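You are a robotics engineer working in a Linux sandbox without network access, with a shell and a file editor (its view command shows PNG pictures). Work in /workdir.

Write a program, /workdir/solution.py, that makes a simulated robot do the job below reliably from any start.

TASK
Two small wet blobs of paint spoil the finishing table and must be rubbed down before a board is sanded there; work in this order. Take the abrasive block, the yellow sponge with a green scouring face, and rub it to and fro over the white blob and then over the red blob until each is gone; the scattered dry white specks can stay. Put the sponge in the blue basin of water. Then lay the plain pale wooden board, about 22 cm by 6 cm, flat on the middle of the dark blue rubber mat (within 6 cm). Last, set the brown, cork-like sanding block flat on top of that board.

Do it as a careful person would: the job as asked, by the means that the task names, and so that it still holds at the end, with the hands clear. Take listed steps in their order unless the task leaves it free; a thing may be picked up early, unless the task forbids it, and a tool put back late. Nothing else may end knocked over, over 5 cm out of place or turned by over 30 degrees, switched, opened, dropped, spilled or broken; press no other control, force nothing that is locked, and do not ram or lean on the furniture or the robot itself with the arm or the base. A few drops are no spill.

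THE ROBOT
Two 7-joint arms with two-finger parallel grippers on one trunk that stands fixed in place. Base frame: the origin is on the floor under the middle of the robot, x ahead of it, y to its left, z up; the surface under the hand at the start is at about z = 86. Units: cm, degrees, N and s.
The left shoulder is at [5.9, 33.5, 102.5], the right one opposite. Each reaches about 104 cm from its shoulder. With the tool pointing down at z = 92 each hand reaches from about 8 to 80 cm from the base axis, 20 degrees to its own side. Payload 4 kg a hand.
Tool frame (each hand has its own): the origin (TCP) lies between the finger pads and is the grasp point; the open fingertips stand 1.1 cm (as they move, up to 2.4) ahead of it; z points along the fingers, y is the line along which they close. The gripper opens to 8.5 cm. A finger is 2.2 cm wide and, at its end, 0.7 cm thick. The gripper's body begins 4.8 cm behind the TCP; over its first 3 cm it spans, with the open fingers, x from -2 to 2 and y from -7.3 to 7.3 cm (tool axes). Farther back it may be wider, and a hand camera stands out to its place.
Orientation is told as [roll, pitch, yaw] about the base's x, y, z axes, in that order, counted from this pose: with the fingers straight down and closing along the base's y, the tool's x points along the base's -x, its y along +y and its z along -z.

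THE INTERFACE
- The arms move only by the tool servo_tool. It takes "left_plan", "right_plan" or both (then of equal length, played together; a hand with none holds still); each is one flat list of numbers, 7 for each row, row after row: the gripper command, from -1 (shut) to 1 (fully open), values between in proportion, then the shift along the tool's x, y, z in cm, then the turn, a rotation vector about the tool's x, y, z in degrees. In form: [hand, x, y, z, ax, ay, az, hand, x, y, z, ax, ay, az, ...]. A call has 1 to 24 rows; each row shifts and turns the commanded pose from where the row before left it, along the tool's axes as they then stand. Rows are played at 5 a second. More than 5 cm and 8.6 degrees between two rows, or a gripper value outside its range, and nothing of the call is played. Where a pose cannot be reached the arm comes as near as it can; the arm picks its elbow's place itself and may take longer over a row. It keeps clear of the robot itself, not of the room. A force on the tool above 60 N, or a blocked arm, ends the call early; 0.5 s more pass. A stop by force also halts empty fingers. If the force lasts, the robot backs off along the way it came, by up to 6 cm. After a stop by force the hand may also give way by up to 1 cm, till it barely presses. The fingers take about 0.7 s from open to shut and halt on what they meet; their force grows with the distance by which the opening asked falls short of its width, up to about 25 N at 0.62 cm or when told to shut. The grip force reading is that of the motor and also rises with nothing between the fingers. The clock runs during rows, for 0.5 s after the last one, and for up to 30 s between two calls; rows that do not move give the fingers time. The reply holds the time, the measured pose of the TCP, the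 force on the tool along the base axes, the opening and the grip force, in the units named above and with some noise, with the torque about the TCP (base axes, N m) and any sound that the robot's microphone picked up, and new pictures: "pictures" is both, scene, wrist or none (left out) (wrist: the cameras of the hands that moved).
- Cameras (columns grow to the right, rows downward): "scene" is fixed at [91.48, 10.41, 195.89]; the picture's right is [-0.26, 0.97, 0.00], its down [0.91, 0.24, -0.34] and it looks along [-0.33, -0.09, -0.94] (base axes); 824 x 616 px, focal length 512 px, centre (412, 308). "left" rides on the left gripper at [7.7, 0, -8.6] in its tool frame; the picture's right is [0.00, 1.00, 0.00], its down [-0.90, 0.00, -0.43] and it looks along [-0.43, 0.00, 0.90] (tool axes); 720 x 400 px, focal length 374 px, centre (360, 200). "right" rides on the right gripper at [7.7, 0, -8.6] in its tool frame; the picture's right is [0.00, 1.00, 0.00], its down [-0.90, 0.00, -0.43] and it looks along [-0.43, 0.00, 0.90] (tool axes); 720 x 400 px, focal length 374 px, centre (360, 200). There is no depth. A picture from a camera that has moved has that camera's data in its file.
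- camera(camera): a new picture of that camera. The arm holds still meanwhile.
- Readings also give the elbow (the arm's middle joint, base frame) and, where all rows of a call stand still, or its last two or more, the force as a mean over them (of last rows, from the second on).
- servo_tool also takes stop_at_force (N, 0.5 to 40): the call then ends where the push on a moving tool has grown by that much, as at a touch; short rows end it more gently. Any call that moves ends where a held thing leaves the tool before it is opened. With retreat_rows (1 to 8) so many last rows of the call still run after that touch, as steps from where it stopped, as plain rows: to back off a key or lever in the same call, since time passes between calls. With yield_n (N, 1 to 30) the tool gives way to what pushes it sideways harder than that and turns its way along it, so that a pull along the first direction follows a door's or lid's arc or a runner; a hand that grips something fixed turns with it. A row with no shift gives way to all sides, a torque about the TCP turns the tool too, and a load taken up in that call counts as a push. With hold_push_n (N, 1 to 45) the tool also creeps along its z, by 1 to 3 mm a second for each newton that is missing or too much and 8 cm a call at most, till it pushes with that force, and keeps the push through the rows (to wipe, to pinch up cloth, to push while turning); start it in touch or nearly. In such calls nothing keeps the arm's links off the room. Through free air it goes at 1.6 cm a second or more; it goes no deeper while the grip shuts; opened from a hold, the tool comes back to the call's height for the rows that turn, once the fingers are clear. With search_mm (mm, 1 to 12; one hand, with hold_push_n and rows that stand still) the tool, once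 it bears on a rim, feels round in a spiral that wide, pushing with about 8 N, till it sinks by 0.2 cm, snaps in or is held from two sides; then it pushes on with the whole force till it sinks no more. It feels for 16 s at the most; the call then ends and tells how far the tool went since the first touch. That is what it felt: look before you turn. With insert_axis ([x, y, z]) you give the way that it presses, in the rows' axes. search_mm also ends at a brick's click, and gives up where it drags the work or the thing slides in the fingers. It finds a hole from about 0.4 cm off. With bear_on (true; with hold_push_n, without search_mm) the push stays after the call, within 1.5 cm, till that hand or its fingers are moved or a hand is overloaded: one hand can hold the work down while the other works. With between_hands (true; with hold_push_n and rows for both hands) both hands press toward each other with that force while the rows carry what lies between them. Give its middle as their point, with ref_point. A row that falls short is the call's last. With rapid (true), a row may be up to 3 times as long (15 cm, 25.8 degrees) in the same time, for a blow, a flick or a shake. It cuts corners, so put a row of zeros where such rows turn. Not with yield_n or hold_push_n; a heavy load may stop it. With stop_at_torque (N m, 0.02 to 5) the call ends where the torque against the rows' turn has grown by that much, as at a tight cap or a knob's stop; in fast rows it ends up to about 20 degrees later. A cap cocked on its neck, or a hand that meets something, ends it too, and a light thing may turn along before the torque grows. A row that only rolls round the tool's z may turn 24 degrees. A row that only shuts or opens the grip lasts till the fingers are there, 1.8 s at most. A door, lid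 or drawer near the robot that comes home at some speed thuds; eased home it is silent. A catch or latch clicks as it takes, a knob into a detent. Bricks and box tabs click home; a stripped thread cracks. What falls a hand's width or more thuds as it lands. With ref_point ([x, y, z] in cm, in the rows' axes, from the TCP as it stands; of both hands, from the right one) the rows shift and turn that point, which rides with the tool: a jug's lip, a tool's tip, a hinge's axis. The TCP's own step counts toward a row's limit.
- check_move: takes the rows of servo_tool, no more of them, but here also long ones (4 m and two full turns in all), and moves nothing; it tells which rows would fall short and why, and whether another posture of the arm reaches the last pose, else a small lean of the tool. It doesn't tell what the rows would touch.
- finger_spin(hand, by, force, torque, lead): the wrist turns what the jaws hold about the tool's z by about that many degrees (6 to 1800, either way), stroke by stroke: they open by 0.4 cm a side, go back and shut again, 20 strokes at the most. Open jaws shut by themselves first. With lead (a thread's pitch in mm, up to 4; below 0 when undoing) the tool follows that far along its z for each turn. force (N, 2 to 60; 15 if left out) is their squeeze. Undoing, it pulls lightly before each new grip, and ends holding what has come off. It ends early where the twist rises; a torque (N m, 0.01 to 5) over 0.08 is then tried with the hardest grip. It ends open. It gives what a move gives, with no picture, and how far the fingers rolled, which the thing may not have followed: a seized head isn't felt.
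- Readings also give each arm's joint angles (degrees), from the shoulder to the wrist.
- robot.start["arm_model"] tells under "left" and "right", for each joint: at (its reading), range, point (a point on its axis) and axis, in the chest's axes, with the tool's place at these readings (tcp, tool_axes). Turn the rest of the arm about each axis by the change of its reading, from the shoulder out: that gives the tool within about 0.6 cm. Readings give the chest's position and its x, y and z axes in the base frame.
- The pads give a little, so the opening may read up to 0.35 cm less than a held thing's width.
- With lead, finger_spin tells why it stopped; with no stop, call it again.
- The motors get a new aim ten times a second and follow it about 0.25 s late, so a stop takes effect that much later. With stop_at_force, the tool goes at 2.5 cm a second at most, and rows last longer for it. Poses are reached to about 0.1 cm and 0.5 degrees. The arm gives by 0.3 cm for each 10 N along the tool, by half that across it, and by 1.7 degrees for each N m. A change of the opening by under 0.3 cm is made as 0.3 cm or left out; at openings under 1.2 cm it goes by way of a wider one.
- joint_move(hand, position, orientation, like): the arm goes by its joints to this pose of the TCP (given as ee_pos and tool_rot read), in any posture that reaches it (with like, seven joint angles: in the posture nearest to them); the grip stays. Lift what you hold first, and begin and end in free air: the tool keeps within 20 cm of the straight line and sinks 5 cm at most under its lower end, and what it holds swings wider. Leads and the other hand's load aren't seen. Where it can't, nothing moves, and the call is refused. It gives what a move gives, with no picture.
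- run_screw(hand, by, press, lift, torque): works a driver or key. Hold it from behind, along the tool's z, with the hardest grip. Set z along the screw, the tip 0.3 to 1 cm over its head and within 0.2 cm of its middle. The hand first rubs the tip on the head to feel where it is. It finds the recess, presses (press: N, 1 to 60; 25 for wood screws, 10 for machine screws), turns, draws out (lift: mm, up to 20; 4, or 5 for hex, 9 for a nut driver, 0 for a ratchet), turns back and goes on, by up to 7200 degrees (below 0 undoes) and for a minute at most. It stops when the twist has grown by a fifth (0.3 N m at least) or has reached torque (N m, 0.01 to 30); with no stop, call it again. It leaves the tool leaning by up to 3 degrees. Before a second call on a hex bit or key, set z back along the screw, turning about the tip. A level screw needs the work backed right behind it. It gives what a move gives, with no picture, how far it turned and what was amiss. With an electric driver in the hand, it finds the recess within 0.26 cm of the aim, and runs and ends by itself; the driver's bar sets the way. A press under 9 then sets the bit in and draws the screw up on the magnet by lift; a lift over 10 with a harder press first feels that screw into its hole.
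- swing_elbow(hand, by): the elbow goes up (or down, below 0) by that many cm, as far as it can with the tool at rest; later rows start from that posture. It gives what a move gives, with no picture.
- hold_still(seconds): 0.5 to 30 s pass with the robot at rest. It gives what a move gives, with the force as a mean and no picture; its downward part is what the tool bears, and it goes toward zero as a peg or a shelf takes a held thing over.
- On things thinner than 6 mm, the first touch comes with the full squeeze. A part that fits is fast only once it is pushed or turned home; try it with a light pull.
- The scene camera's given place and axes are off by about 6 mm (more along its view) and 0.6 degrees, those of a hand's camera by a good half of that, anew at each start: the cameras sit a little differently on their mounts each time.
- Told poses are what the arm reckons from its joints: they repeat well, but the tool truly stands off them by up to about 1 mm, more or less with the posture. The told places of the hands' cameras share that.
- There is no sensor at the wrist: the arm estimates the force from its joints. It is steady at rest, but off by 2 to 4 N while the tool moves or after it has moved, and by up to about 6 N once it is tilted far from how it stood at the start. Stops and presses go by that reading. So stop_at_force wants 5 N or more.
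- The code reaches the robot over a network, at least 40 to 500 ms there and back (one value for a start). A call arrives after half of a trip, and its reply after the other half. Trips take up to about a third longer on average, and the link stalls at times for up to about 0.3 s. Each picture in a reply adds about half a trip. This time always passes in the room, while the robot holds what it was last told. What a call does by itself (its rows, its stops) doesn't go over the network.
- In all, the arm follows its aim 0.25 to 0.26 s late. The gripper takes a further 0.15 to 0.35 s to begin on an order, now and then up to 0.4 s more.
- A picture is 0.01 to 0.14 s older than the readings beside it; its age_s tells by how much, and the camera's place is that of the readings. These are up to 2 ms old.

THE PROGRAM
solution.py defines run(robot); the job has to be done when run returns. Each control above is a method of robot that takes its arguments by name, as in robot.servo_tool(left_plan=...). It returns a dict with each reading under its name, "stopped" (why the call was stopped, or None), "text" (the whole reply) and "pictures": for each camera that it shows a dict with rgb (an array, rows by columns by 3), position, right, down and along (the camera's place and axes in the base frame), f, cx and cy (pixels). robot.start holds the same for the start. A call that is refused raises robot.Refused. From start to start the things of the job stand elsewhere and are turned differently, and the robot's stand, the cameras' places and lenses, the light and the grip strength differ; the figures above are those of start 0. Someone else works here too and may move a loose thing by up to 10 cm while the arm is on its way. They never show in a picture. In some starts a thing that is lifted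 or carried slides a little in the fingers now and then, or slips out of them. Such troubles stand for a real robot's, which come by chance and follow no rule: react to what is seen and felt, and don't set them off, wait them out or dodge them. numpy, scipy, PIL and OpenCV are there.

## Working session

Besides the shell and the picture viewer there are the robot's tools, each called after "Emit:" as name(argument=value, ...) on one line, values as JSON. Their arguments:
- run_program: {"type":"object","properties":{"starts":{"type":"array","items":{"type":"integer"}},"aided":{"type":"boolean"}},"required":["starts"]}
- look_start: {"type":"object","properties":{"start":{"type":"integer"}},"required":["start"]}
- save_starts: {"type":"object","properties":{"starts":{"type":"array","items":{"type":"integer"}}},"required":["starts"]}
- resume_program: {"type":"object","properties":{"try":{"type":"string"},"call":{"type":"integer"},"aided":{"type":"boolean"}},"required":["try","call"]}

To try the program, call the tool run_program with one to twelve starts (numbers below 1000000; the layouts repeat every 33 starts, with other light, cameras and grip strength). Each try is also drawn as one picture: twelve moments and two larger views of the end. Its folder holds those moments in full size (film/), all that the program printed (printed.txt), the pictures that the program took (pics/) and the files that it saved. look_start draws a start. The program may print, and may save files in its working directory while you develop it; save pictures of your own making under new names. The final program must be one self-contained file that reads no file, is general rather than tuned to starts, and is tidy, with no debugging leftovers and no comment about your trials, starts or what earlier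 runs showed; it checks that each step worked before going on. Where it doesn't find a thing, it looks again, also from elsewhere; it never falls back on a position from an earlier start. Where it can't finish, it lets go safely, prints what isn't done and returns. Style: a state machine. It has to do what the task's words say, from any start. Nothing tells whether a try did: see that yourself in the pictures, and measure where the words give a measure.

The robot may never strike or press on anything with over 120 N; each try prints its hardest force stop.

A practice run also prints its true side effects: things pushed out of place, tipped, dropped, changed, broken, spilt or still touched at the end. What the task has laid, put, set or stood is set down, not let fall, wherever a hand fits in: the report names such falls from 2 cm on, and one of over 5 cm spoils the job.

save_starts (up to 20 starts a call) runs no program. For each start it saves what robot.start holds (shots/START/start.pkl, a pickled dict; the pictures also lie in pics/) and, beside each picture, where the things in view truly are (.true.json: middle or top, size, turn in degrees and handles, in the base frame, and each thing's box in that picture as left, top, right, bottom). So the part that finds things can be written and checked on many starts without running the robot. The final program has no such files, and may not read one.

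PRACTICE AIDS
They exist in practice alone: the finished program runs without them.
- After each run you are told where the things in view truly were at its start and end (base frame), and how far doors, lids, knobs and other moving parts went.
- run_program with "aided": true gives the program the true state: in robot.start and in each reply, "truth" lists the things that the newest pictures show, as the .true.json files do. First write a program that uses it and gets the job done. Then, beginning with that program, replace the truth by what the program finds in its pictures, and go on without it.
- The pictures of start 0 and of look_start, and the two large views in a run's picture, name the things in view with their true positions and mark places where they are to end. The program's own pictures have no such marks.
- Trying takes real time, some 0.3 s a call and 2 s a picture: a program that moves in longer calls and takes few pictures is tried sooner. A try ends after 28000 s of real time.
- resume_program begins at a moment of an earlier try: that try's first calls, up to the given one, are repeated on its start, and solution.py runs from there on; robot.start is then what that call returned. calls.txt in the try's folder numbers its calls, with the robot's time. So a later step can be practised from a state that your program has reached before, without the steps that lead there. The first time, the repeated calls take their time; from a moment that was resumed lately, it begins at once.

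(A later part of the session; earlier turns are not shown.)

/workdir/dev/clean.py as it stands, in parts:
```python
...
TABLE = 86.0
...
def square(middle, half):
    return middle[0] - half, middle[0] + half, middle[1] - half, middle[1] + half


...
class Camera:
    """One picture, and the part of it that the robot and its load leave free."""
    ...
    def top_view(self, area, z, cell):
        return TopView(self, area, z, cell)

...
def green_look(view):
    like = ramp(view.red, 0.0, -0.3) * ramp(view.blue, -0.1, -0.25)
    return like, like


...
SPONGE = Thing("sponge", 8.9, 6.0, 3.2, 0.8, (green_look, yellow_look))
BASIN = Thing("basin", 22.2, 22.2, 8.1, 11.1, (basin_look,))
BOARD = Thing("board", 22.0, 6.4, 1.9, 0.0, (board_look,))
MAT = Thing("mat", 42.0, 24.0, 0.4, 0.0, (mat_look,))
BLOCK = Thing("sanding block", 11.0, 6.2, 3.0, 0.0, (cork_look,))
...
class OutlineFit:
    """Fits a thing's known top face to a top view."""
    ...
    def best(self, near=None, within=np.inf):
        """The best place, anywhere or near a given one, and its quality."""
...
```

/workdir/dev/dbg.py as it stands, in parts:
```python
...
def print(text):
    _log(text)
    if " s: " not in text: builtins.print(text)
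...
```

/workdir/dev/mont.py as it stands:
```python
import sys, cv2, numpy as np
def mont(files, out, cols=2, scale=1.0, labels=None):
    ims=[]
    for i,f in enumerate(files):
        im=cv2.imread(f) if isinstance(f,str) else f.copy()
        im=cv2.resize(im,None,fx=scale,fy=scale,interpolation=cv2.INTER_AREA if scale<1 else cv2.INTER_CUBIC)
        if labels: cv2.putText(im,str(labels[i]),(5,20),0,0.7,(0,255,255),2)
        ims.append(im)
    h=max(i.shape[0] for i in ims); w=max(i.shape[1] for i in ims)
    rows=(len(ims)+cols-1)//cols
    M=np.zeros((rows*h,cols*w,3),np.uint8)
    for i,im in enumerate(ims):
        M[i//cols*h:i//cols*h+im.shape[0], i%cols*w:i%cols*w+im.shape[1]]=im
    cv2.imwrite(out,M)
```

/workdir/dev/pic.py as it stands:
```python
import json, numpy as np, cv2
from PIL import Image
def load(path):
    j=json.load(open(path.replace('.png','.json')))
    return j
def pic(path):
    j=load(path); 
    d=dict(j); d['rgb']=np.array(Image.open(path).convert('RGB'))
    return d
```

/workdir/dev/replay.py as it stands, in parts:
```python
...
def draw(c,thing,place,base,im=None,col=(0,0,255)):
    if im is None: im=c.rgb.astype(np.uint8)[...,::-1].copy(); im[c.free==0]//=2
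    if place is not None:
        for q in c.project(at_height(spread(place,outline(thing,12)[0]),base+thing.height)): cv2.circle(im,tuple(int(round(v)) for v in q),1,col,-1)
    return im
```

Emit:
run_program(starts=[6,7,8,9,10,11,12,13,15,16,17,18])

```text
start 6: the program ran to its end; ended at 346 s after 142 calls; force stops 0; side effects: none; picture: runs/014_start6/film.png
truly, at the start (base frame, cm): grout sponge middle [33.4, 14.7, 87.6]; water basin middle [65.8, 25.6, 90.0], turned -2.0 degrees; maple offcut middle [63.6, -26.5, 86.9], turned 79.0 degrees; sanding mat middle [87.1, -23.4, 86.2], turned -80.0 degrees; sanding block middle [38.6, -10.0, 87.5], turned 104.0 degrees; caulking gun trigger middle [42.5, -40.4, 87.8], turned to -0.0 degrees (shut 0.0, open 20.0); tack cloth middle [36.8, 29.6, 86.3], its own corners [[44.0, 38.5, 86.4], [28.4, 36.8, 86.3], [29.8, 21.2, 86.3], [45.4, 22.9, 86.4]], 100% lying open; caulking gun middle [41.3, -46.3, 88.1], turned 10.0 degrees
truly, at the end (base frame, cm): grout sponge middle [66.3, 26.0, 88.0]; water basin middle [65.8, 25.6, 90.0], turned -2.0 degrees; maple offcut middle [86.7, -23.4, 87.3], turned 35.0 degrees; sanding mat middle [87.1, -23.4, 86.2], turned -80.0 degrees; sanding block middle [86.6, -23.2, 89.8], turned 35.0 degrees; caulking gun middle [41.3, -46.3, 88.1], turned 10.0 degrees; caulking gun trigger middle [42.5, -40.4, 87.8], turned to -0.0 degrees (shut 0.0, open 20.0); tack cloth middle [36.8, 29.6, 86.3], its own corners [[44.0, 38.5, 86.4], [28.4, 36.8, 86.3], [29.8, 21.2, 86.3], [45.4, 22.9, 86.4]], 100% lying open; nozzle cap middle [39.9, -69.9, 88.8], turned 10.0 degrees
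truly, parts that move: caulking gun trigger turns from 0 (shut) to 20 (open) degrees: -0 at the start, -0 to -0 on the way, -0 at the end; plinth frame turns from -1 (shut) to 1 (open) degrees: -1 at the start, -1 to -1 on the way, -1 at the end
The job is done.

start 7: the program ran to its end; ended at 380 s after 150 calls; force stops 0; side effects: none; picture: runs/014_start7/film.png
truly, at the start (base frame, cm): grout sponge middle [33.8, 12.2, 87.6]; water basin middle [63.1, 10.1, 90.0], turned -90.0 degrees; maple offcut middle [65.2, -35.0, 86.9], turned -117.0 degrees; sanding mat middle [90.4, -19.2, 86.2], turned -81.0 degrees; sanding block middle [37.9, -9.4, 87.5], turned 68.0 degrees; caulking gun trigger middle [37.5, -40.4, 87.8], turned to -0.0 degrees (shut 0.0, open 20.0); tack cloth middle [31.8, 29.6, 86.3], its own corners [[39.0, 38.6, 86.4], [23.4, 36.9, 86.3], [24.8, 21.2, 86.3], [40.4, 22.9, 86.4]], 100% lying open; caulking gun middle [36.3, -46.3, 88.1], turned 10.0 degrees
truly, at the end (base frame, cm): grout sponge middle [64.0, 10.5, 88.0]; water basin middle [63.8, 9.8, 90.0], turned -87.0 degrees; maple offcut middle [90.5, -19.3, 87.3], turned -147.0 degrees; sanding mat middle [90.4, -19.2, 86.2], turned -81.0 degrees; sanding block middle [90.7, -19.5, 89.8], turned 33.0 degrees; caulking gun middle [36.3, -46.3, 88.1], turned 10.0 degrees; caulking gun trigger middle [37.5, -40.4, 87.8], turned to -0.0 degrees (shut 0.0, open 20.0); tack cloth middle [31.8, 29.6, 86.3], its own corners [[39.0, 38.6, 86.4], [23.4, 36.9, 86.3], [24.8, 21.2, 86.3], [40.4, 22.9, 86.4]], 100% lying open; nozzle cap middle [34.9, -69.9, 88.8], turned 10.0 degrees
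truly, parts that move: caulking gun trigger turns from 0 (shut) to 20 (open) degrees: -0 at the start, -0 to -0 on the way, -0 at the end; plinth frame turns from -1 (shut) to 1 (open) degrees: -1 at the start, -1 to -1 on the way, -1 at the end
  trouble: the sanding block has left the hand
The job is done.

start 8: the program ran to its end; ended at 501 s after 190 calls; force stops 0; side effects: none; picture: runs/014_start8/film.png
truly, at the start (base frame, cm): grout sponge middle [28.0, 19.9, 87.6]; water basin middle [67.0, 33.5, 90.0], turned -94.0 degrees; maple offcut middle [59.9, -31.2, 86.9], turned 86.0 degrees; sanding mat middle [81.7, -13.5, 86.2], turned 96.0 degrees; sanding block middle [26.7, -6.8, 87.5], turned 97.0 degrees; caulking gun trigger middle [37.5, -35.4, 87.8], turned to -0.0 degrees (shut 0.0, open 20.0); tack cloth middle [31.8, 34.7, 86.3], its own corners [[39.0, 43.6, 86.4], [23.3, 41.9, 86.3], [24.8, 26.2, 86.3], [40.4, 27.9, 86.4]], 100% lying open; caulking gun middle [36.3, -41.2, 88.1], turned 10.0 degrees
truly, at the end (base frame, cm): grout sponge middle [67.7, 33.4, 88.0]; water basin middle [67.0, 33.5, 90.0], turned -94.0 degrees; maple offcut middle [81.7, -14.1, 87.3], turned 41.0 degrees; sanding mat middle [81.7, -13.5, 86.2], turned 96.0 degrees; sanding block middle [81.3, -13.8, 89.8], turned 41.0 degrees; caulking gun middle [36.3, -41.2, 88.1], turned 10.0 degrees; caulking gun trigger middle [37.5, -35.4, 87.8], turned to -0.0 degrees (shut 0.0, open 20.0); tack cloth middle [31.8, 34.7, 86.3], its own corners [[39.0, 43.6, 86.4], [23.3, 41.9, 86.3], [24.8, 26.2, 86.3], [40.4, 27.9, 86.4]], 100% lying open; nozzle cap middle [34.9, -64.9, 88.8], turned 10.0 degrees
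truly, parts that move: caulking gun trigger turns from 0 (shut) to 20 (open) degrees: -0 at the start, -0 to -0 on the way, -0 at the end; plinth frame turns from -1 (shut) to 1 (open) degrees: -1 at the start, -1 to -1 on the way, -1 at the end
  trouble: the sanding block has left the hand
The job is done.

start 9: the program ran to its end; ended at 373 s after 155 calls; force stops 0; side effects: none; picture: runs/014_start9/film.png
truly, at the start (base frame, cm): grout sponge middle [28.9, 0.9, 87.6]; water basin middle [55.8, 21.7, 90.0], turned 109.0 degrees; maple offcut middle [57.8, -41.0, 86.9], turned -71.0 degrees; sanding mat middle [88.9, -18.2, 86.2], turned -170.0 degrees; sanding block middle [29.3, -20.4, 87.5], turned -166.0 degrees; tack cloth middle [31.8, 24.7, 86.3], its own corners [[39.0, 33.6, 86.4], [23.3, 31.9, 86.3], [24.8, 16.2, 86.3], [40.4, 17.9, 86.4]], 100% lying open; caulking gun trigger middle [37.5, -45.4, 87.8], turned to -0.0 degrees (shut 0.0, open 20.0)
truly, at the end (base frame, cm): grout sponge middle [56.2, 21.8, 88.0]; water basin middle [55.8, 21.7, 90.0], turned 109.0 degrees; maple offcut middle [88.9, -18.4, 87.3], turned 5.0 degrees; sanding mat middle [88.9, -18.2, 86.2], turned -170.0 degrees; sanding block middle [88.8, -18.6, 89.8], turned -176.0 degrees; caulking gun middle [36.3, -51.2, 88.1], turned 10.0 degrees; caulking gun trigger middle [37.5, -45.4, 87.8], turned to -0.0 degrees (shut 0.0, open 20.0); tack cloth middle [31.8, 24.7, 86.3], its own corners [[39.0, 33.6, 86.4], [23.3, 31.9, 86.3], [24.8, 16.2, 86.3], [40.4, 17.9, 86.4]], 100% lying open; nozzle cap middle [34.9, -74.9, 88.8], turned 10.0 degrees
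truly, parts that move: caulking gun trigger turns from 0 (shut) to 20 (open) degrees: -0 at the start, -0 to -0 on the way, -0 at the end; plinth frame turns from -1 (shut) to 1 (open) degrees: -1 at the start, -1 to -1 on the way, -1 at the end; spray bottle trigger turns from 0 (shut) to 20 (open) degrees: -0 at the start, -0 to -0 on the way, -0 at the end
The job is done.

start 10: the program ran to its end; ended at 333 s after 139 calls; force stops 0; side effects: none; picture: runs/014_start10/film.png
truly, at the start (base frame, cm): grout sponge middle [44.1, 21.8, 87.6]; water basin middle [65.2, 23.2, 90.0], turned -4.0 degrees; maple offcut middle [54.9, -25.2, 86.9], turned 85.0 degrees; sanding mat middle [84.2, -7.3, 86.2], turned -173.0 degrees; sanding block middle [27.7, 1.1, 87.5], turned 137.0 degrees; tack cloth middle [31.8, 34.6, 86.3], its own corners [[39.0, 43.6, 86.4], [23.4, 41.9, 86.3], [24.8, 26.2, 86.3], [40.4, 27.9, 86.4]], 100% lying open; caulking gun trigger middle [37.5, -35.4, 87.8], turned to -0.0 degrees (shut 0.0, open 20.0); caulking gun middle [36.3, -41.3, 88.1], turned 10.0 degrees
truly, at the end (base frame, cm): grout sponge middle [64.8, 24.1, 88.0]; water basin middle [65.2, 23.2, 90.0], turned -4.0 degrees; maple offcut middle [84.6, -7.4, 87.3], turned 25.0 degrees; sanding mat middle [84.2, -7.3, 86.2], turned -173.0 degrees; sanding block middle [85.1, -7.3, 89.8], turned 24.0 degrees; caulking gun middle [36.3, -41.3, 88.1], turned 10.0 degrees; caulking gun trigger middle [37.5, -35.4, 87.8], turned to -0.0 degrees (shut 0.0, open 20.0); tack cloth middle [31.8, 34.6, 86.3], its own corners [[39.0, 43.6, 86.4], [23.4, 41.9, 86.3], [24.8, 26.2, 86.3], [40.4, 27.9, 86.4]], 100% lying open; nozzle cap middle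 [34.9, -64.9, 88.8], turned 10.0 degrees
truly, parts that move: caulking gun trigger turns from 0 (shut) to 20 (open) degrees: -0 at the start, -0 to -0 on the way, -0 at the end; plinth frame turns from -1 (shut) to 1 (open) degrees: -1 at the start, -1 to -1 on the way, -1 at the end
The job is done.

start 11: the program ran to its end; ended at 338 s after 144 calls; force stops 0; side effects: none; picture: runs/014_start11/film.png
truly, at the start (base frame, cm): grout sponge middle [32.6, 1.7, 87.6]; water basin middle [56.2, 20.7, 90.0], turned -1.0 degrees; maple offcut middle [52.0, -27.0, 86.9], turned 180.0 degrees; sanding mat middle [86.5, -20.2, 86.2], turned -55.0 degrees; sanding block middle [30.9, -17.0, 87.5], turned -59.0 degrees; tack cloth middle [31.8, 24.6, 86.3], its own corners [[39.0, 33.6, 86.4], [23.4, 31.9, 86.3], [24.8, 16.2, 86.3], [40.4, 17.9, 86.4]], 100% lying open; caulking gun trigger middle [37.5, -45.4, 87.8], turned to -0.0 degrees (shut 0.0, open 20.0); plinth frame middle [70.1, 46.9, 95.9], turned to -1.0 degrees (shut -1.0, open 1.0)
truly, at the end (base frame, cm): grout sponge middle [56.4, 21.4, 88.0]; water basin middle [56.2, 20.7, 90.0], turned -1.0 degrees; maple offcut middle [86.4, -20.1, 87.3], turned -165.0 degrees; sanding mat middle [86.5, -20.2, 86.2], turned -55.0 degrees; sanding block middle [86.6, -19.9, 89.8], turned -165.0 degrees; caulking gun middle [36.3, -51.3, 88.1], turned 10.0 degrees; caulking gun trigger middle [37.5, -45.4, 87.8], turned to -0.0 degrees (shut 0.0, open 20.0); tack cloth middle [31.8, 24.6, 86.3], its own corners [[39.0, 33.6, 86.4], [23.4, 31.9, 86.3], [24.8, 16.2, 86.3], [40.4, 17.9, 86.4]], 100% lying open; nozzle cap middle [34.9, -74.9, 88.8], turned 10.0 degrees
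truly, parts that move: caulking gun trigger turns from 0 (shut) to 20 (open) degrees: -0 at the start, -0 to -0 on the way, -0 at the end; plinth frame turns from -1 (shut) to 1 (open) degrees: -1 at the start, -1 to -1 on the way, -1 at the end; spray bottle trigger turns from 0 (shut) to 20 (open) degrees: -0 at the start, -0 to -0 on the way, -0 at the end
The job is done.

start 12: the program ran to its end; ended at 401 s after 163 calls; force stops 0; side effects: none; picture: runs/014_start12/film.png
truly, at the start (base frame, cm): grout sponge middle [35.7, 12.1, 87.6]; water basin middle [63.3, 28.6, 90.0], turned -76.0 degrees; maple offcut middle [52.0, -22.0, 86.9], turned 180.0 degrees; sanding mat middle [85.1, -26.4, 86.2], turned 98.0 degrees; sanding block middle [26.6, -10.2, 87.5], turned 32.0 degrees; caulking gun trigger middle [37.5, -40.4, 87.8], turned to -0.0 degrees (shut 0.0, open 20.0); tack cloth middle [31.8, 29.6, 86.3], its own corners [[39.0, 38.6, 86.4], [23.4, 36.9, 86.3], [24.8, 21.2, 86.3], [40.4, 22.9, 86.4]], 100% lying open; caulking gun middle [36.3, -46.3, 88.1], turned 10.0 degrees
truly, at the end (base frame, cm): grout sponge middle [62.4, 29.2, 88.0]; water basin middle [63.3, 28.6, 90.0], turned -76.0 degrees; maple offcut middle [85.2, -27.2, 87.3], turned 150.0 degrees; sanding mat middle [85.1, -26.4, 86.2], turned 98.0 degrees; sanding block middle [85.1, -27.4, 89.8], turned -30.0 degrees; caulking gun middle [36.3, -46.3, 88.1], turned 10.0 degrees; caulking gun trigger middle [37.5, -40.4, 87.8], turned to -0.0 degrees (shut 0.0, open 20.0); tack cloth middle [31.8, 29.6, 86.3], its own corners [[39.0, 38.6, 86.4], [23.4, 36.9, 86.3], [24.8, 21.2, 86.3], [40.4, 22.9, 86.4]], 100% lying open; nozzle cap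 middle [34.9, -69.9, 88.8], turned 10.0 degrees
truly, parts that move: caulking gun trigger turns from 0 (shut) to 20 (open) degrees: -0 at the start, -0 to -0 on the way, -0 at the end; plinth frame turns from -1 (shut) to 1 (open) degrees: -1 at the start, -1 to -1 on the way, -1 at the end
The job is done.

start 13: the program ran to its end; ended at 435 s after 171 calls; force stops 0; side effects: none; picture: runs/014_start13/film.png
truly, at the start (base frame, cm): grout sponge middle [37.7, -4.4, 87.6]; water basin middle [66.6, 24.9, 90.0], turned -102.0 degrees; maple offcut middle [57.0, -27.0, 86.9], turned 180.0 degrees; sanding mat middle [82.5, -9.5, 86.2], turned 1.0 degrees; sanding block middle [35.4, -21.0, 87.5], turned 3.0 degrees; tack cloth middle [36.8, 24.6, 86.3], its own corners [[44.0, 33.5, 86.4], [28.4, 31.8, 86.3], [29.8, 16.2, 86.3], [45.4, 17.9, 86.4]], 100% lying open; caulking gun trigger middle [42.5, -45.4, 87.8], turned to -0.0 degrees (shut 0.0, open 20.0); caulking gun middle [41.3, -51.3, 88.1], turned 10.0 degrees
truly, at the end (base frame, cm): grout sponge middle [66.9, 25.1, 88.0]; water basin middle [66.6, 24.9, 90.0], turned -102.0 degrees; maple offcut middle [82.8, -9.5, 87.3], turned -180.0 degrees; sanding mat middle [82.5, -9.5, 86.2], turned 1.0 degrees; sanding block middle [82.5, -9.6, 89.8], turned 0.0 degrees; caulking gun middle [41.3, -51.3, 88.1], turned 10.0 degrees; caulking gun trigger middle [42.5, -45.4, 87.8], turned to -0.0 degrees (shut 0.0, open 20.0); tack cloth middle [36.8, 24.6, 86.3], its own corners [[44.0, 33.5, 86.4], [28.4, 31.8, 86.3], [29.8, 16.2, 86.3], [45.4, 17.9, 86.4]], 100% lying open
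truly, parts that move: caulking gun trigger turns from 0 (shut) to 20 (open) degrees: -0 at the start, -0 to -0 on the way, -0 at the end; plinth frame turns from -1 (shut) to 1 (open) degrees: -1 at the start, -1 to -1 on the way, -1 at the end
  trouble: the sanding block has left the hand
The job is done.

start 15: the program ran to its end; ended at 448 s after 191 calls; force stops 0; side effects: none; picture: runs/014_start15/film.png
truly, at the start (base frame, cm): grout sponge middle [29.4, 13.9, 87.6]; water basin middle [61.2, 25.8, 90.0], turned 180.0 degrees; maple offcut middle [57.0, -22.0, 86.9], turned -180.0 degrees; sanding mat middle [96.9, -25.1, 86.2], turned 72.0 degrees; sanding block middle [34.7, 0.0, 87.5], turned 32.0 degrees; tack cloth middle [36.8, 29.7, 86.3], its own corners [[44.0, 38.6, 86.4], [28.3, 36.9, 86.3], [29.8, 21.2, 86.3], [45.4, 22.9, 86.4]], 100% lying open; caulking gun trigger middle [42.5, -40.4, 87.8], turned to -0.0 degrees (shut 0.0, open 20.0); caulking gun middle [41.3, -46.2, 88.1], turned 10.0 degrees
truly, at the end (base frame, cm): grout sponge middle [60.6, 25.7, 88.0]; water basin middle [61.2, 25.8, 90.0], turned 180.0 degrees; maple offcut middle [97.0, -25.2, 87.3], turned 179.0 degrees; sanding mat middle [96.9, -25.1, 86.2], turned 72.0 degrees; sanding block middle [97.0, -24.9, 89.8], turned 0.0 degrees; caulking gun middle [41.3, -46.2, 88.1], turned 10.0 degrees; caulking gun trigger middle [42.5, -40.4, 87.8], turned to -0.0 degrees (shut 0.0, open 20.0); tack cloth middle [36.8, 29.7, 86.3], its own corners [[44.0, 38.6, 86.4], [28.3, 36.9, 86.3], [29.8, 21.2, 86.3], [45.4, 22.9, 86.4]], 100% lying open; nozzle cap middle [39.9, -69.9, 88.8], turned 10.0 degrees
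truly, parts that move: caulking gun trigger turns from 0 (shut) to 20 (open) degrees: -0 at the start, -0 to -0 on the way, -0 at the end; plinth frame turns from -1 (shut) to 1 (open) degrees: -1 at the start, -1 to -1 on the way, -1 at the end
  trouble: nothing bears the sanding block
The job is done.

start 16: the program ran to its end; ended at 342 s after 146 calls; force stops 0; side effects: none; picture: runs/014_start16/film.png
truly, at the start (base frame, cm): grout sponge middle [28.6, 13.6, 87.6]; water basin middle [62.5, 23.0, 90.0], turned 180.0 degrees; maple offcut middle [52.0, -22.0, 86.9], turned 180.0 degrees; sanding mat middle [89.2, -4.3, 86.2], turned 6.0 degrees; sanding block middle [26.4, -14.5, 87.5], turned 153.0 degrees; tack cloth middle [31.8, 29.6, 86.3], its own corners [[39.0, 38.6, 86.4], [23.4, 36.9, 86.3], [24.8, 21.2, 86.3], [40.4, 22.9, 86.4]], 100% lying open; caulking gun trigger middle [37.5, -40.4, 87.8], turned to -0.0 degrees (shut 0.0, open 20.0); caulking gun middle [36.3, -46.3, 88.1], turned 10.0 degrees
truly, at the end (base frame, cm): grout sponge middle [62.1, 23.1, 88.0]; water basin middle [62.5, 23.0, 90.0], turned 180.0 degrees; maple offcut middle [89.3, -4.4, 87.3], turned -180.0 degrees; sanding mat middle [89.2, -4.3, 86.2], turned 6.0 degrees; sanding block middle [89.4, -4.3, 89.8], turned 0.0 degrees; caulking gun middle [36.3, -46.3, 88.1], turned 10.0 degrees; caulking gun trigger middle [37.5, -40.4, 87.8], turned to -0.0 degrees (shut 0.0, open 20.0); tack cloth middle [31.8, 29.6, 86.3], its own corners [[39.0, 38.6, 86.4], [23.4, 36.9, 86.3], [24.8, 21.2, 86.3], [40.4, 22.9, 86.4]], 100% lying open; nozzle cap middle [34.9, -69.9, 88.8], turned 10.0 degrees
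truly, parts that move: caulking gun trigger turns from 0 (shut) to 20 (open) degrees: -0 at the start, -0 to -0 on the way, -0 at the end; plinth frame turns from -1 (shut) to 1 (open) degrees: -1 at the start, -1 to -1 on the way, -1 at the end
The job is done.

start 17: the program ran to its end; ended at 455 s after 176 calls; force stops 0; side effects: none; picture: runs/014_start17/film.png
truly, at the start (base frame, cm): grout sponge middle [39.2, 0.6, 87.6]; water basin middle [70.5, 27.6, 90.0], turned 87.0 degrees; maple offcut middle [61.6, -30.6, 86.9], turned -107.0 degrees; sanding mat middle [91.8, -6.0, 86.2], turned -90.0 degrees; sanding block middle [47.9, 20.6, 87.5], turned 14.0 degrees; tack cloth middle [36.8, 34.6, 86.3], its own corners [[44.0, 43.5, 86.4], [28.4, 41.8, 86.3], [29.8, 26.2, 86.3], [45.4, 27.9, 86.4]], 100% lying open; caulking gun trigger middle [42.5, -35.4, 87.8], turned to -0.0 degrees (shut 0.0, open 20.0); caulking gun middle [41.3, -41.3, 88.1], turned 10.0 degrees
truly, at the end (base frame, cm): grout sponge middle [70.2, 26.8, 88.0]; water basin middle [70.5, 27.6, 90.0], turned 87.0 degrees; maple offcut middle [91.9, -6.0, 87.3], turned -167.0 degrees; sanding mat middle [91.8, -6.0, 86.2], turned -90.0 degrees; sanding block middle [91.9, -6.0, 89.8], turned 12.0 degrees; caulking gun middle [41.3, -41.3, 88.1], turned 10.0 degrees; caulking gun trigger middle [42.5, -35.4, 87.8], turned to -0.0 degrees (shut 0.0, open 20.0); tack cloth middle [36.8, 34.6, 86.3], its own corners [[44.0, 43.5, 86.4], [28.4, 41.8, 86.3], [29.8, 26.2, 86.3], [45.4, 27.9, 86.4]], 100% lying open; nozzle cap middle [39.9, -64.9, 88.8], turned 10.0 degrees
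truly, parts that move: caulking gun trigger turns from 0 (shut) to 20 (open) degrees: -0 at the start, -0 to -0 on the way, -0 at the end; plinth frame turns from -1 (shut) to 1 (open) degrees: -1 at the start, -1 to -1 on the way, -1 at the end
  trouble: the sponge is not to be seen where it was
  trouble: the sponge is not to be seen where it was
  trouble: the board has been moved
  trouble: nothing bears the board
The job is done.

start 18: the program ran to its end; ended at 365 s after 161 calls; force stops 0; side effects: none; picture: runs/014_start18/film.png
truly, at the start (base frame, cm): grout sponge middle [28.5, 18.7, 87.6]; water basin middle [64.7, 30.7, 90.0], turned 177.0 degrees; maple offcut middle [52.0, -17.0, 86.9], turned 180.0 degrees; sanding mat middle [81.2, -13.9, 86.2], turned 102.0 degrees; sanding block middle [33.4, -1.6, 87.5], turned -61.0 degrees; caulking gun trigger middle [37.5, -35.4, 87.8], turned to -0.0 degrees (shut 0.0, open 20.0); tack cloth middle [31.8, 34.6, 86.3], its own corners [[39.0, 43.6, 86.4], [23.4, 41.9, 86.3], [24.8, 26.2, 86.3], [40.4, 27.9, 86.4]], 100% lying open; caulking gun middle [36.3, -41.3, 88.1], turned 10.0 degrees
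truly, at the end (base frame, cm): grout sponge middle [64.8, 31.1, 88.0]; water basin middle [64.7, 30.7, 90.0], turned 177.0 degrees; maple offcut middle [81.7, -13.3, 87.3], turned -150.0 degrees; sanding mat middle [81.2, -13.9, 86.2], turned 102.0 degrees; sanding block middle [81.4, -13.1, 89.8], turned -150.0 degrees; caulking gun middle [36.3, -41.3, 88.1], turned 10.0 degrees; caulking gun trigger middle [37.5, -35.4, 87.8], turned to -0.0 degrees (shut 0.0, open 20.0); tack cloth middle [31.8, 34.6, 86.3], its own corners [[39.0, 43.6, 86.4], [23.4, 41.9, 86.3], [24.8, 26.2, 86.3], [40.4, 27.9, 86.4]], 100% lying open; nozzle cap middle [34.9, -64.9, 88.8], turned 10.0 degrees
truly, parts that move: caulking gun trigger turns from 0 (shut) to 20 (open) degrees: -0 at the start, -0 to -0 on the way, -0 at the end; plinth frame turns from -1 (shut) to 1 (open) degrees: -1 at the start, -1 to -1 on the way, -1 at the end; spray bottle trigger turns from 0 (shut) to 20 (open) degrees: -0 at the start, -0 to -0 on the way, -0 at the end
  trouble: the sanding block has been moved
The job is done.
```

```bash
cd /workdir && for s in 7 8 15 17; do echo "== $s"; grep -v "#1[0-9] scene" runs/014_start$s/dbg.txt | cut -c1-130; done
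```

```text
== 7
0 s: find_blobs
28 s: take_sponge
   #9 scene mat: [ 91.7 -19.9  99. ] -> [ 90.6 -19.3  99.2]
   #9 scene basin: [64.2  9.6 -7.6] -> [63.2 10.2  0.2]
   #9 scene board: [ 66.4 -35.8  62. ] -> [ 65.2 -35.1  62.9]
   #9 scene sanding block: [ 39.2 -10.1  68.4] -> [38.1 -9.5 68.7]
   #9 scene sponge: [ 35.1  11.6 137.8] -> [ 34.1  12.2 137.9]
   #18 grip left op 3.77 f 9.0 at [ 34.1  12.1  89.2 317.7   0. ]
57 s: rub_white
   press 0.15/6 left 0
   press 0.15/6 left 0
135 s: rub_red
   press 0.15/5 left 0
   press -0.10/7 left 0
217 s: dunk_sponge
   #84 touch 90.24 (to 88.95)
238 s: check_sponge
   #91 scene sponge: [ 34.1  12.1 137.7] -> None
244 s: take_board
   #99 touch 87.50 (to 86.88)
   #101 grip right op 6.40 f 40.1 at [ 65.1 -35.2  88.1  62.9  40. ]
276 s: lay_board
   #107 touch 88.87 (to 87.79)
290 s: check_board
295 s: take_block
   #123 grip right op 6.20 f 40.4 at [37.8 -9.8 88.6 67.5 40. ]
  trouble: the sanding block has left the hand
323 s: take_block
   #137 grip right op 6.20 f 40.8 at [38.  -9.8 88.6 70.2 40. ]
356 s: set_block
   #144 touch 91.35 (to 89.98)
374 s: check_block
The job is done.
== 8
0 s: find_blobs
31 s: take_sponge
   #20 grip left op 3.60 f 9.7 at [ 28.3  19.4  89.2 284.7   0. ]
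63 s: rub_white
   press 0.15/6 left 0
   press 0.15/7 left 0
147 s: rub_red
   press -0.30/10 left 4
   press -0.10/8 left 4
   press 0.15/6 left 4
   press -0.30/9 left 0
323 s: dunk_sponge
   #120 touch 90.14 (to 88.95)
346 s: check_sponge
   #127 scene sponge: [ 28.3  19.4 104.7] -> None
355 s: take_board
   #131 hand board: [ 60.3 -31.7  85.4] -> [ 59.6 -30.7  85.4]
   #135 touch 87.52 (to 86.83)
   #137 grip right op 6.40 f 35.5 at [ 59.6 -30.9  88.2  85.4  30. ]
389 s: lay_board
   #143 touch 89.07 (to 87.80)
403 s: check_board
408 s: take_block
   #153 hand sanding block: [26.7 -7.6 97.1] -> [26.3 -6.4 96.2]
   #159 grip right op 6.20 f 36.1 at [26.4 -6.6 88.6 96.1 30. ]
437 s: set_block
   #163 STOP stopped in row 5 (right hand): the held thing left the tool; the commanded pose is now the measured one
  trouble: the sanding block has left the hand
442 s: check_board
   #167 scene sanding block: [26.4 -6.3 96.1] -> [30.3 -7.7 92.1]
448 s: take_block
   #171 hand sanding block: [30.3 -7.7 91.9] -> [29.9 -6.4 90.8]
   #177 grip right op 6.20 f 35.0 at [30.  -6.8 88.6 91.5 30. ]
477 s: set_block
   #184 touch 91.09 (to 89.99)
496 s: check_block
   #190 scene board: [ 81.8 -13.6  40.3] -> [ 82.1 -14.6  41.2]
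The job is done.
== 15
0 s: find_blobs
27 s: take_sponge
   #20 grip left op 3.76 f 9.5 at [ 29.4  13.6  89.2 309.    0. ]
56 s: rub_white
   press -0.10/6 left 0
   press -0.10/7 left 0
135 s: rub_red
   #54 scene sanding block: [34.4 -0.  31.4] -> None
   press 0.15/5 left 0
   press -0.30/6 left 0
214 s: dunk_sponge
   #92 touch 90.16 (to 88.95)
231 s: check_sponge
   #99 scene sponge: [ 29.4  13.6 129. ] -> None
237 s: take_board
   #107 touch 87.32 (to 86.66)
   #109 grip right op 6.40 f 25.0 at [ 56.5 -22.1  88.   -0.   15. ]
269 s: stop_over
   #113 touch 88.08 (to 87.29)
280 s: check_board
287 s: take_board
   #127 touch 87.59 (to 86.89)
   #129 grip right op 6.40 f 24.8 at [ 71.9 -11.6  88.1 329.2  48. ]
323 s: lay_board
   #131 scene sanding block: [34.4 -0.1 31.8] -> None
   #135 touch 88.44 (to 87.74)
336 s: check_board
341 s: take_block
   #151 grip right op 6.19 f 24.5 at [34.6  0.  88.5 32.1 15. ]
367 s: stop_over
   #155 touch 88.67 (to 87.59)
380 s: check_board
386 s: take_block
   #171 grip right op 6.19 f 24.7 at [ 63.4 -11.6  88.5 332.3  48. ]
414 s: set_block
   #176 hand board: [ 96.7 -25.3  -0.6] -> [ 98.9 -24.9  -1.1]
  trouble: nothing bears the sanding block
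427 s: set_block
   #180 scene board: [ 98.9 -24.9  -1.1] -> None
   #183 hand board: [ 98.9 -24.9  -1.1] -> [ 96.7 -24.8  -0.6]
   #185 touch 90.76 (to 89.93)
442 s: check_block
The job is done.
== 17
0 s: find_blobs
30 s: take_sponge
   #16 hand sponge: [ 38.6   0.4 -16.9] -> None
  trouble: the sponge is not to be seen where it was
57 s: take_sponge
   #26 hand sponge: [ 39.6   0.8 163.3] -> None
   #27 scene sponge: [ 39.6   0.8 163.3] -> None
  trouble: the sponge is not to be seen where it was
85 s: take_sponge
   #40 grip left op 3.93 f 8.1 at [ 38.6   0.2  89.2 163.    0. ]
122 s: rub_white
   press 0.15/6 left 0
   press -0.10/7 left 0
203 s: rub_red
   press 0.15/5 left 0
   press -0.10/6 left 0
284 s: dunk_sponge
   #105 hand basin: [70.9 27.7  4. ] -> [70.  26.7  3.5]
   #108 touch 90.11 (to 88.95)
305 s: check_sponge
   #115 scene basin: [70.  26.7  3.5] -> [70.9 27.6  9.3]
   #115 scene sponge: [ 38.6   0.2 163. ] -> None
314 s: take_board
   #121 hand board: [ 62.3 -30.   72.6] -> None
   #122 scene board: [ 62.3 -30.   72.6] -> [ 68.5 -26.7  72.8]
  trouble: the board has been moved
336 s: take_board
   #133 touch 87.55 (to 86.88)
   #135 grip right op 6.39 f 23.0 at [ 68.5 -27.   88.2  73.1  40. ]
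371 s: lay_board
  trouble: nothing bears the board
383 s: lay_board
   #147 touch 88.60 (to 87.79)
395 s: check_board
401 s: take_block
   #163 grip right op 6.21 f 22.6 at [48.1 20.4 88.5 13.9 48. ]
431 s: set_block
   #170 touch 90.85 (to 89.93)
449 s: check_block
The job is done.
```

```bash
cd /workdir && sed -n '140,147p' runs/014_start17/calls.txt | cut -c1-420; echo; ls runs/014_start17/look*; cat > dev/showlook.py <<'E'
from replay import *
TH={t.name:t for t in (SPONGE,BASIN,BOARD,MAT,BLOCK)}
def load(p):
    d,name,near,base,res=pickle.load(open(p,'rb'))
    c=Camera.__new__(Camera); c.__dict__.update(d)
    c.rgb=cv2.imdecode(d['rgb'],1).astype(np.float32); c.free=cv2.imdecode(d['free'],0)
    return c,TH[name],near,base,res
if __name__=='__main__':
    ims=[]
    for p in sys.argv[1:]:
        c,th,near,base,res=load(p)
        im=draw(c,th,near,base,col=(255,0,0)); im=draw(c,th,res,base,im); ims.append(cv2.resize(im,(720,int(720*im.shape[0]/im.shape[1])))[:400])
    mont(ims,'view/a.png',2,1.0)
E
python3 dev/showlook.py runs/014_start17/look_01[46]* runs/014_start17/look_02[46]* runs/014_start15/look_176* runs/014_start17/look_036*
```

```text
140 377.4 s camera
141 381.0 s servo_tool
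142 383.3 s servo_tool
143 383.5 s camera
144 385.4 s servo_tool
145 386.3 s servo_tool
146 386.6 s camera
147 390.3 s servo_tool

runs/014_start17/look_014_ponge.pkl
runs/014_start17/look_016_ponge.pkl
runs/014_start17/look_017_ponge.pkl
runs/014_start17/look_024_ponge.pkl
runs/014_start17/look_026_ponge.pkl
runs/014_start17/look_027_ponge.pkl
runs/014_start17/look_034_ponge.pkl
runs/014_start17/look_036_ponge.pkl
runs/014_start17/look_105_basin.pkl
runs/014_start17/look_115_ponge.pkl
runs/014_start17/look_119_board.pkl
runs/014_start17/look_121_board.pkl
runs/014_start17/look_129_board.pkl
runs/014_start17/look_131_board.pkl
runs/014_start17/look_157_block.pkl
runs/014_start17/look_159_block.pkl
runs/014_start17/look_168_board.pkl
```

View /workdir/view/a.png

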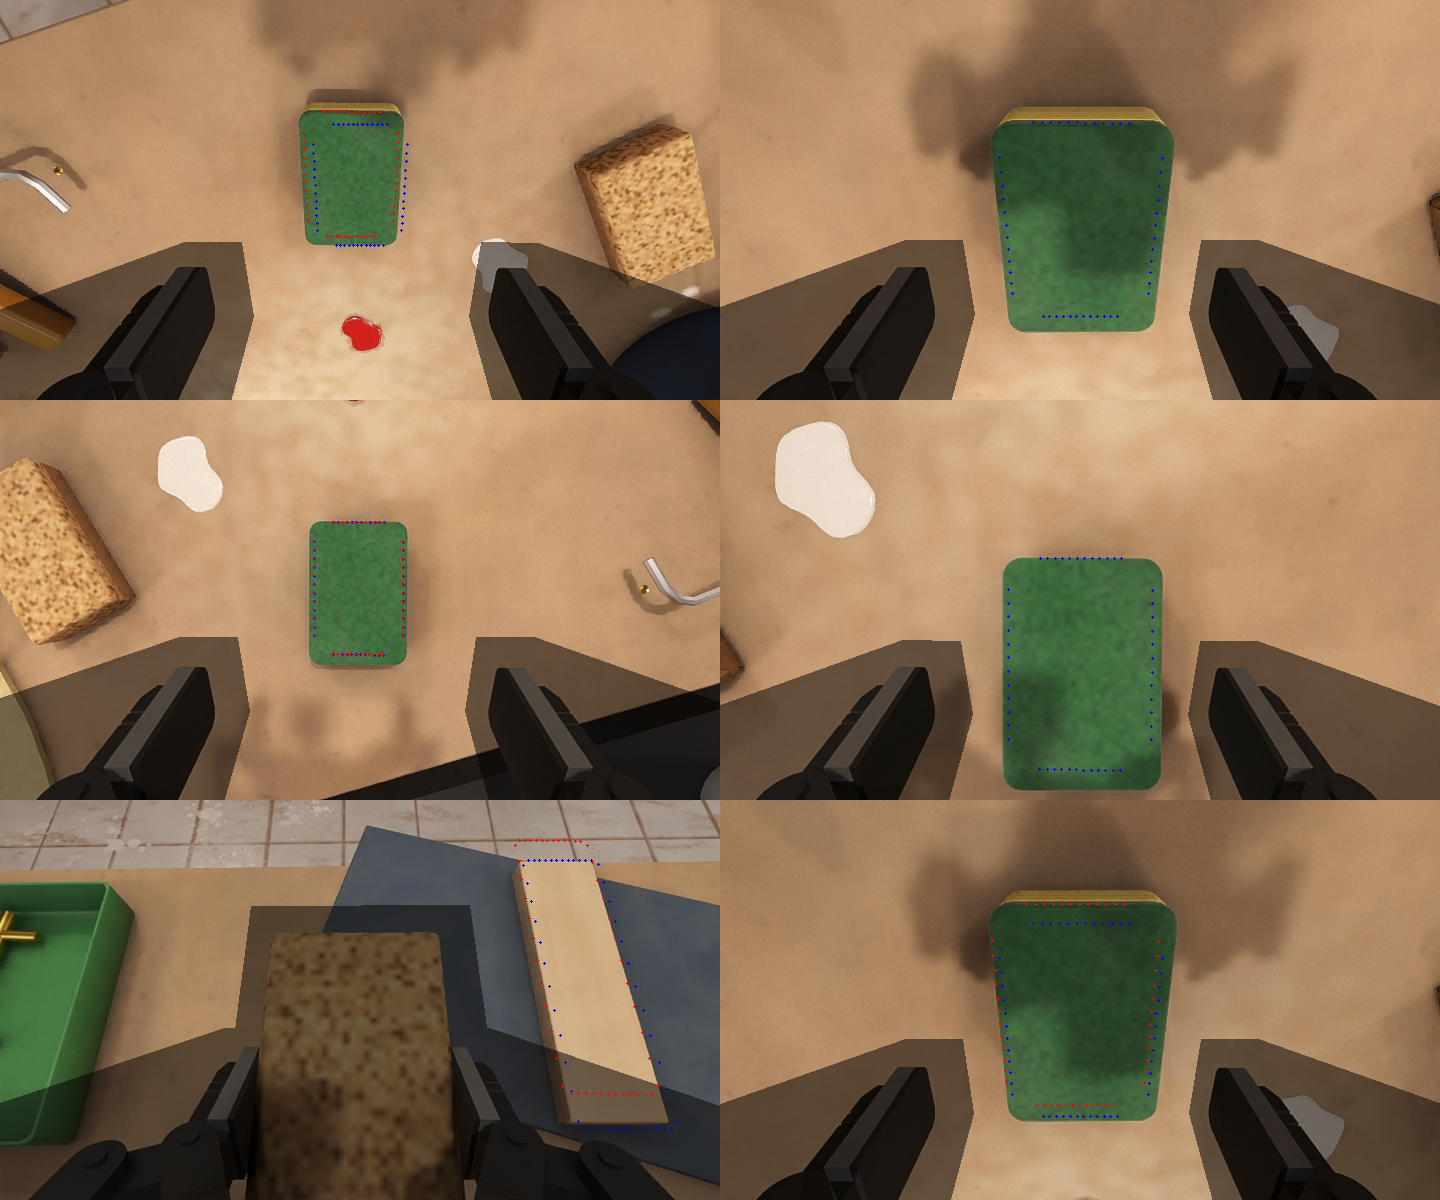

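View /workdir/runs/014_start7/film.png

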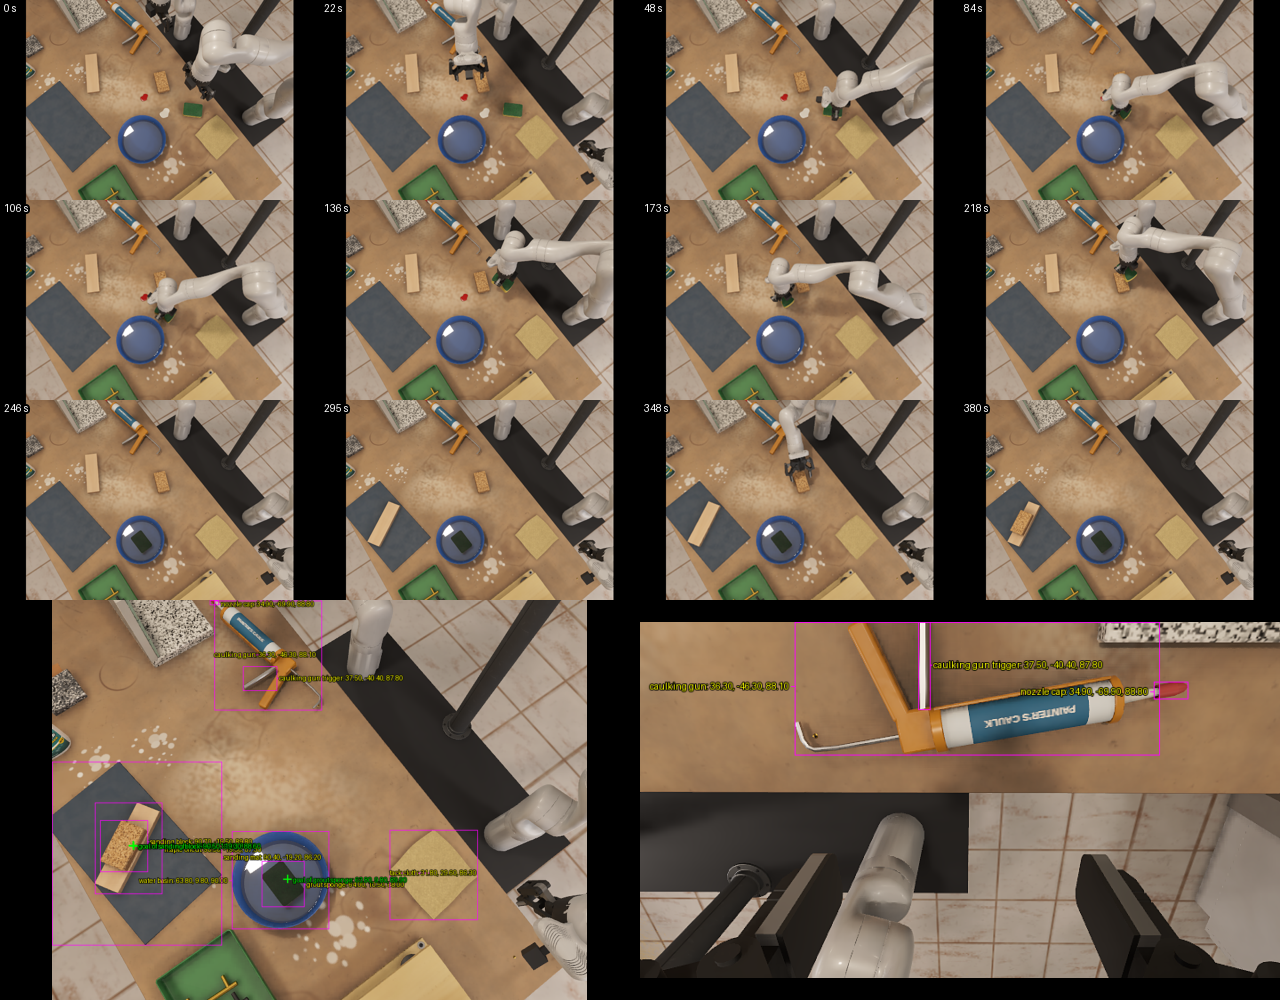

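```bash
cd /workdir && python3 - <<'E'
import json,numpy as np,collections
S=collections.defaultdict(lambda: collections.defaultdict(list))
for i in range(40):
    for t in json.load(open(f'shots/{i}/pics/000_scene.true.json'))['things']:
        if t['name'] in ('grout sponge','water basin','maple offcut','sanding mat','sanding block'):
            if i==17 : print(t)
            if 'corners' in t:
                c=np.array(t['corners']); e=sorted([np.linalg.norm(c[1]-c[0]),np.linalg.norm(c[2]-c[1])])
                S[t['name']][(round(e[1],1),round(e[0],1),round(t['size'][2],1))].append(i)
            else: S[t['name']][tuple(t['size'])].append(i)
for n,d in S.items():
    print(n, {k:v for k,v in sorted(d.items())})
E
```

```text
Traceback (most recent call last):
  File "<stdin>", line 9, in <module>
KeyError: 'size'
```

```bash
cd /workdir && python3 - <<'E'
import json,numpy as np,collections
S=collections.defaultdict(lambda: collections.defaultdict(list))
for i in range(40):
    for t in json.load(open(f'shots/{i}/pics/000_scene.true.json'))['things']:
        if t['name'] in ('grout sponge','water basin','maple offcut','sanding mat','sanding block'):
            if i==17 : print(t)
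            if 'corners' in t:
                c=np.array(t['corners']); e=sorted([np.linalg.norm(c[1]-c[0]),np.linalg.norm(c[2]-c[1])])
                S[t['name']][(float(round(e[1],1)),float(round(e[0],1)),t['centre'][2])].append(i)
            else: S[t['name']][str([t[k] for k in t if 'size' in k or 'ext' in k])].append(i)
for n,d in S.items():
    print(n, {k:v for k,v in sorted(d.items())})
E
```

```text
{'name': 'grout sponge', 'centre': [39.2, 0.6, 87.6], 'corners': [[42.6, -3.6, 88.9], [44.3, 2.2, 87.7], [35.8, 4.7, 86.3], [34.1, -1.0, 87.7]], 'top_z': 89.2, 'box': [331, 229, 378, 291]}
{'name': 'water basin', 'centre': [70.5, 27.6, 90.0], 'size': [22.4, 21.8, 8.1], 'yaw': 87.0, 'tilt': 0, 'foot_top_z': [86.0, 94.1], 'box': [521, 266, 658, 402]}
{'name': 'maple offcut', 'centre': [61.6, -30.6, 86.9], 'size': [22.0, 6.4, 1.9], 'yaw': -107.0, 'tilt': 0, 'foot_top_z': [86.0, 87.9], 'box': [189, 431, 327, 498]}
{'name': 'sanding mat', 'centre': [91.8, -6.0, 86.2], 'size': [42.0, 24.0, 0.4], 'yaw': -90.0, 'tilt': 0, 'foot_top_z': [86.0, 86.4], 'box': [331, 421, 620, 616]}
{'name': 'sanding block', 'centre': [47.9, 20.6, 87.5], 'size': [11.0, 6.2, 3.0], 'yaw': 14.0, 'tilt': 0, 'foot_top_z': [86.0, 89.0], 'box': [444, 212, 513, 281]}
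grout sponge {(8.9, 5.9, 87.6): [5, 38], (8.9, 6.0, 87.6): [23], (8.9, 6.1, 87.6): [7, 27], (8.9, 6.2, 87.6): [2, 18, 20], (8.9, 6.5, 87.6): [24, 29], (8.9, 6.6, 87.6): [14], (9.0, 5.9, 87.6): [3, 36], (9.0, 6.0, 87.6): [13, 21, 30], (9.0, 6.1, 87.6): [22, 35], (9.0, 6.2, 87.6): [4, 10, 16, 17, 19, 28, 37], (9.0, 6.5, 87.6): [1, 12, 25, 34], (9.0, 6.6, 87.6): [0, 33], (9.1, 5.9, 87.6): [26], (9.1, 6.0, 87.6): [15], (9.1, 6.1, 87.6): [6, 32, 39], (9.1, 6.3, 87.6): [31], (9.3, 5.9, 87.6): [9], (9.3, 6.0, 87.6): [11], (9.4, 5.9, 87.6): [8]}
water basin {'[[22.4, 21.8, 8.1]]': [0, 1, 2, 3, 4, 5, 6, 7, 8, 9, 10, 11, 12, 13, 14, 15, 16, 17, 18, 19, 20, 21, 22, 23, 24, 25, 26, 27, 28, 29, 30, 31, 32, 33, 34, 35, 36, 37, 38, 39]}
maple offcut {'[[22.0, 6.4, 1.9]]': [0, 1, 2, 3, 4, 5, 6, 7, 8, 9, 10, 11, 12, 13, 14, 15, 16, 17, 18, 19, 20, 21, 22, 23, 24, 25, 26, 27, 28, 29, 30, 31, 32, 33, 34, 35, 36, 37, 38, 39]}
sanding mat {'[[42.0, 24.0, 0.4]]': [0, 1, 2, 3, 4, 5, 6, 7, 8, 9, 10, 11, 12, 13, 14, 15, 16, 17, 18, 19, 20, 21, 22, 23, 24, 25, 26, 27, 28, 29, 30, 31, 32, 33, 34, 35, 36, 37, 38, 39]}
sanding block {'[[11.0, 6.2, 3.0]]': [0, 1, 2, 3, 4, 5, 6, 7, 8, 9, 10, 11, 12, 13, 14, 15, 16, 17, 18, 19, 20, 21, 22, 23, 24, 25, 26, 27, 28, 29, 30, 31, 32, 33, 34, 35, 36, 37, 38, 39]}
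```

```bash
cd /workdir && cat > dev/t9.py <<'E'
from showlook import *
for p in sorted(glob.glob('runs/01[34]_*/look_0[0-3]*ponge.pkl')):
    c,th,near,base,res=load(p)
    if not c.is_close: continue
    v=c.top_view(square(near,9),TABLE+3.2,0.05)
    m=(green_look(v)[0]>0.5).astype(np.uint8)
    cs=cv2.findContours(m,cv2.RETR_EXTERNAL,cv2.CHAIN_APPROX_NONE)[0]
    k=max(cs,key=cv2.contourArea); r=cv2.minAreaRect(k)
    q=OutlineFit(c.top_view(square(near,9),TABLE+3.2,0.15),SPONGE,green_look).best(near,2.5)[1]
    S2=SPONGE._replace(length=9.6,width=6.5)
    q2=OutlineFit(c.top_view(square(near,9),TABLE+3.2,0.15),S2,green_look).best(near,2.5)[1]
    print(p[9:-10],'camz %.1f'%c.position[2],np.array(sorted(r[1]))*0.05,'%.2f %.2f'%(q,q2))
E
python3 dev/t9.py
```

```text
start14/look_017 camz 112.3 [6.43 9.5 ] 0.70 0.89
start14/look_019 camz 102.3 [6.52 9.65] 0.57 0.89
start2/look_017 camz 112.3 [6.24 9.19] 0.88 0.86
start2/look_019 camz 102.3 [6.14 9.06] 0.89 0.83
start28/look_017 camz 114.5 [6.22 9.1 ] 0.88 0.86
start28/look_019 camz 104.9 [6.14 9.02] 0.89 0.71
start4/look_017 camz 112.3 [6.27 9.29] 0.87 0.87
start4/look_019 camz 102.3 [6.22 9.31] 0.87 0.87
start10/look_013 camz 112.3 [6.3  9.32] 0.87 0.87
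start10/look_015 camz 102.3 [6.25 9.25] 0.88 0.87
start11/look_013 camz 112.3 [6.33 9.32] 0.87 0.88
start11/look_015 camz 102.3 [6.32 9.33] 0.87 0.88
start12/look_013 camz 112.3 [6.23 9.21] 0.88 0.87
start12/look_015 camz 102.3 [6.15 9.09] 0.89 0.85
start13/look_013 camz 113.9 [6.37 9.36] 0.86 0.88
start13/look_015 camz 103.7 [6.37 9.39] 0.86 0.88
start15/look_014 camz 112.3 [6.31 9.3 ] 0.88 0.87
start15/look_016 camz 102.3 [6.2  9.25] 0.88 0.86
start16/look_013 camz 112.3 [6.3  9.35] 0.87 0.88
start16/look_015 camz 102.3 [6.28 9.3 ] 0.87 0.87
start17/look_014 camz 112.3 [6.5  9.62] 0.60 0.89
start17/look_016 camz 102.3 [6.63 9.81] 0.43 0.88
start17/look_024 camz 114.4 [6.52 9.58] 0.62 0.89
start17/look_026 camz 104.8 [6.63 9.74] 0.35 0.83
start17/look_034 camz 112.3 [6.5  9.61] 0.59 0.89
start17/look_036 camz 102.3 [6.62 9.79] 0.43 0.89
start18/look_014 camz 112.3 [6.32 9.34] 0.87 0.88
start18/look_016 camz 102.3 [6.29 9.37] 0.87 0.88
start6/look_012 camz 112.3 [6.23 9.21] 0.88 0.87
start6/look_014 camz 102.3 [6.13 9.09] 0.89 0.85
start7/look_012 camz 112.3 [6.25 9.25] 0.88 0.87
start7/look_014 camz 102.3 [6.18 9.17] 0.88 0.86
start8/look_014 camz 112.3 [6.28 9.33] 0.87 0.87
start8/look_016 camz 102.3 [6.21 9.14] 0.88 0.86
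start9/look_012 camz 112.3 [6.41 9.49] 0.82 0.89
start9/look_014 camz 102.3 [6.49 9.61] 0.62 0.89
```

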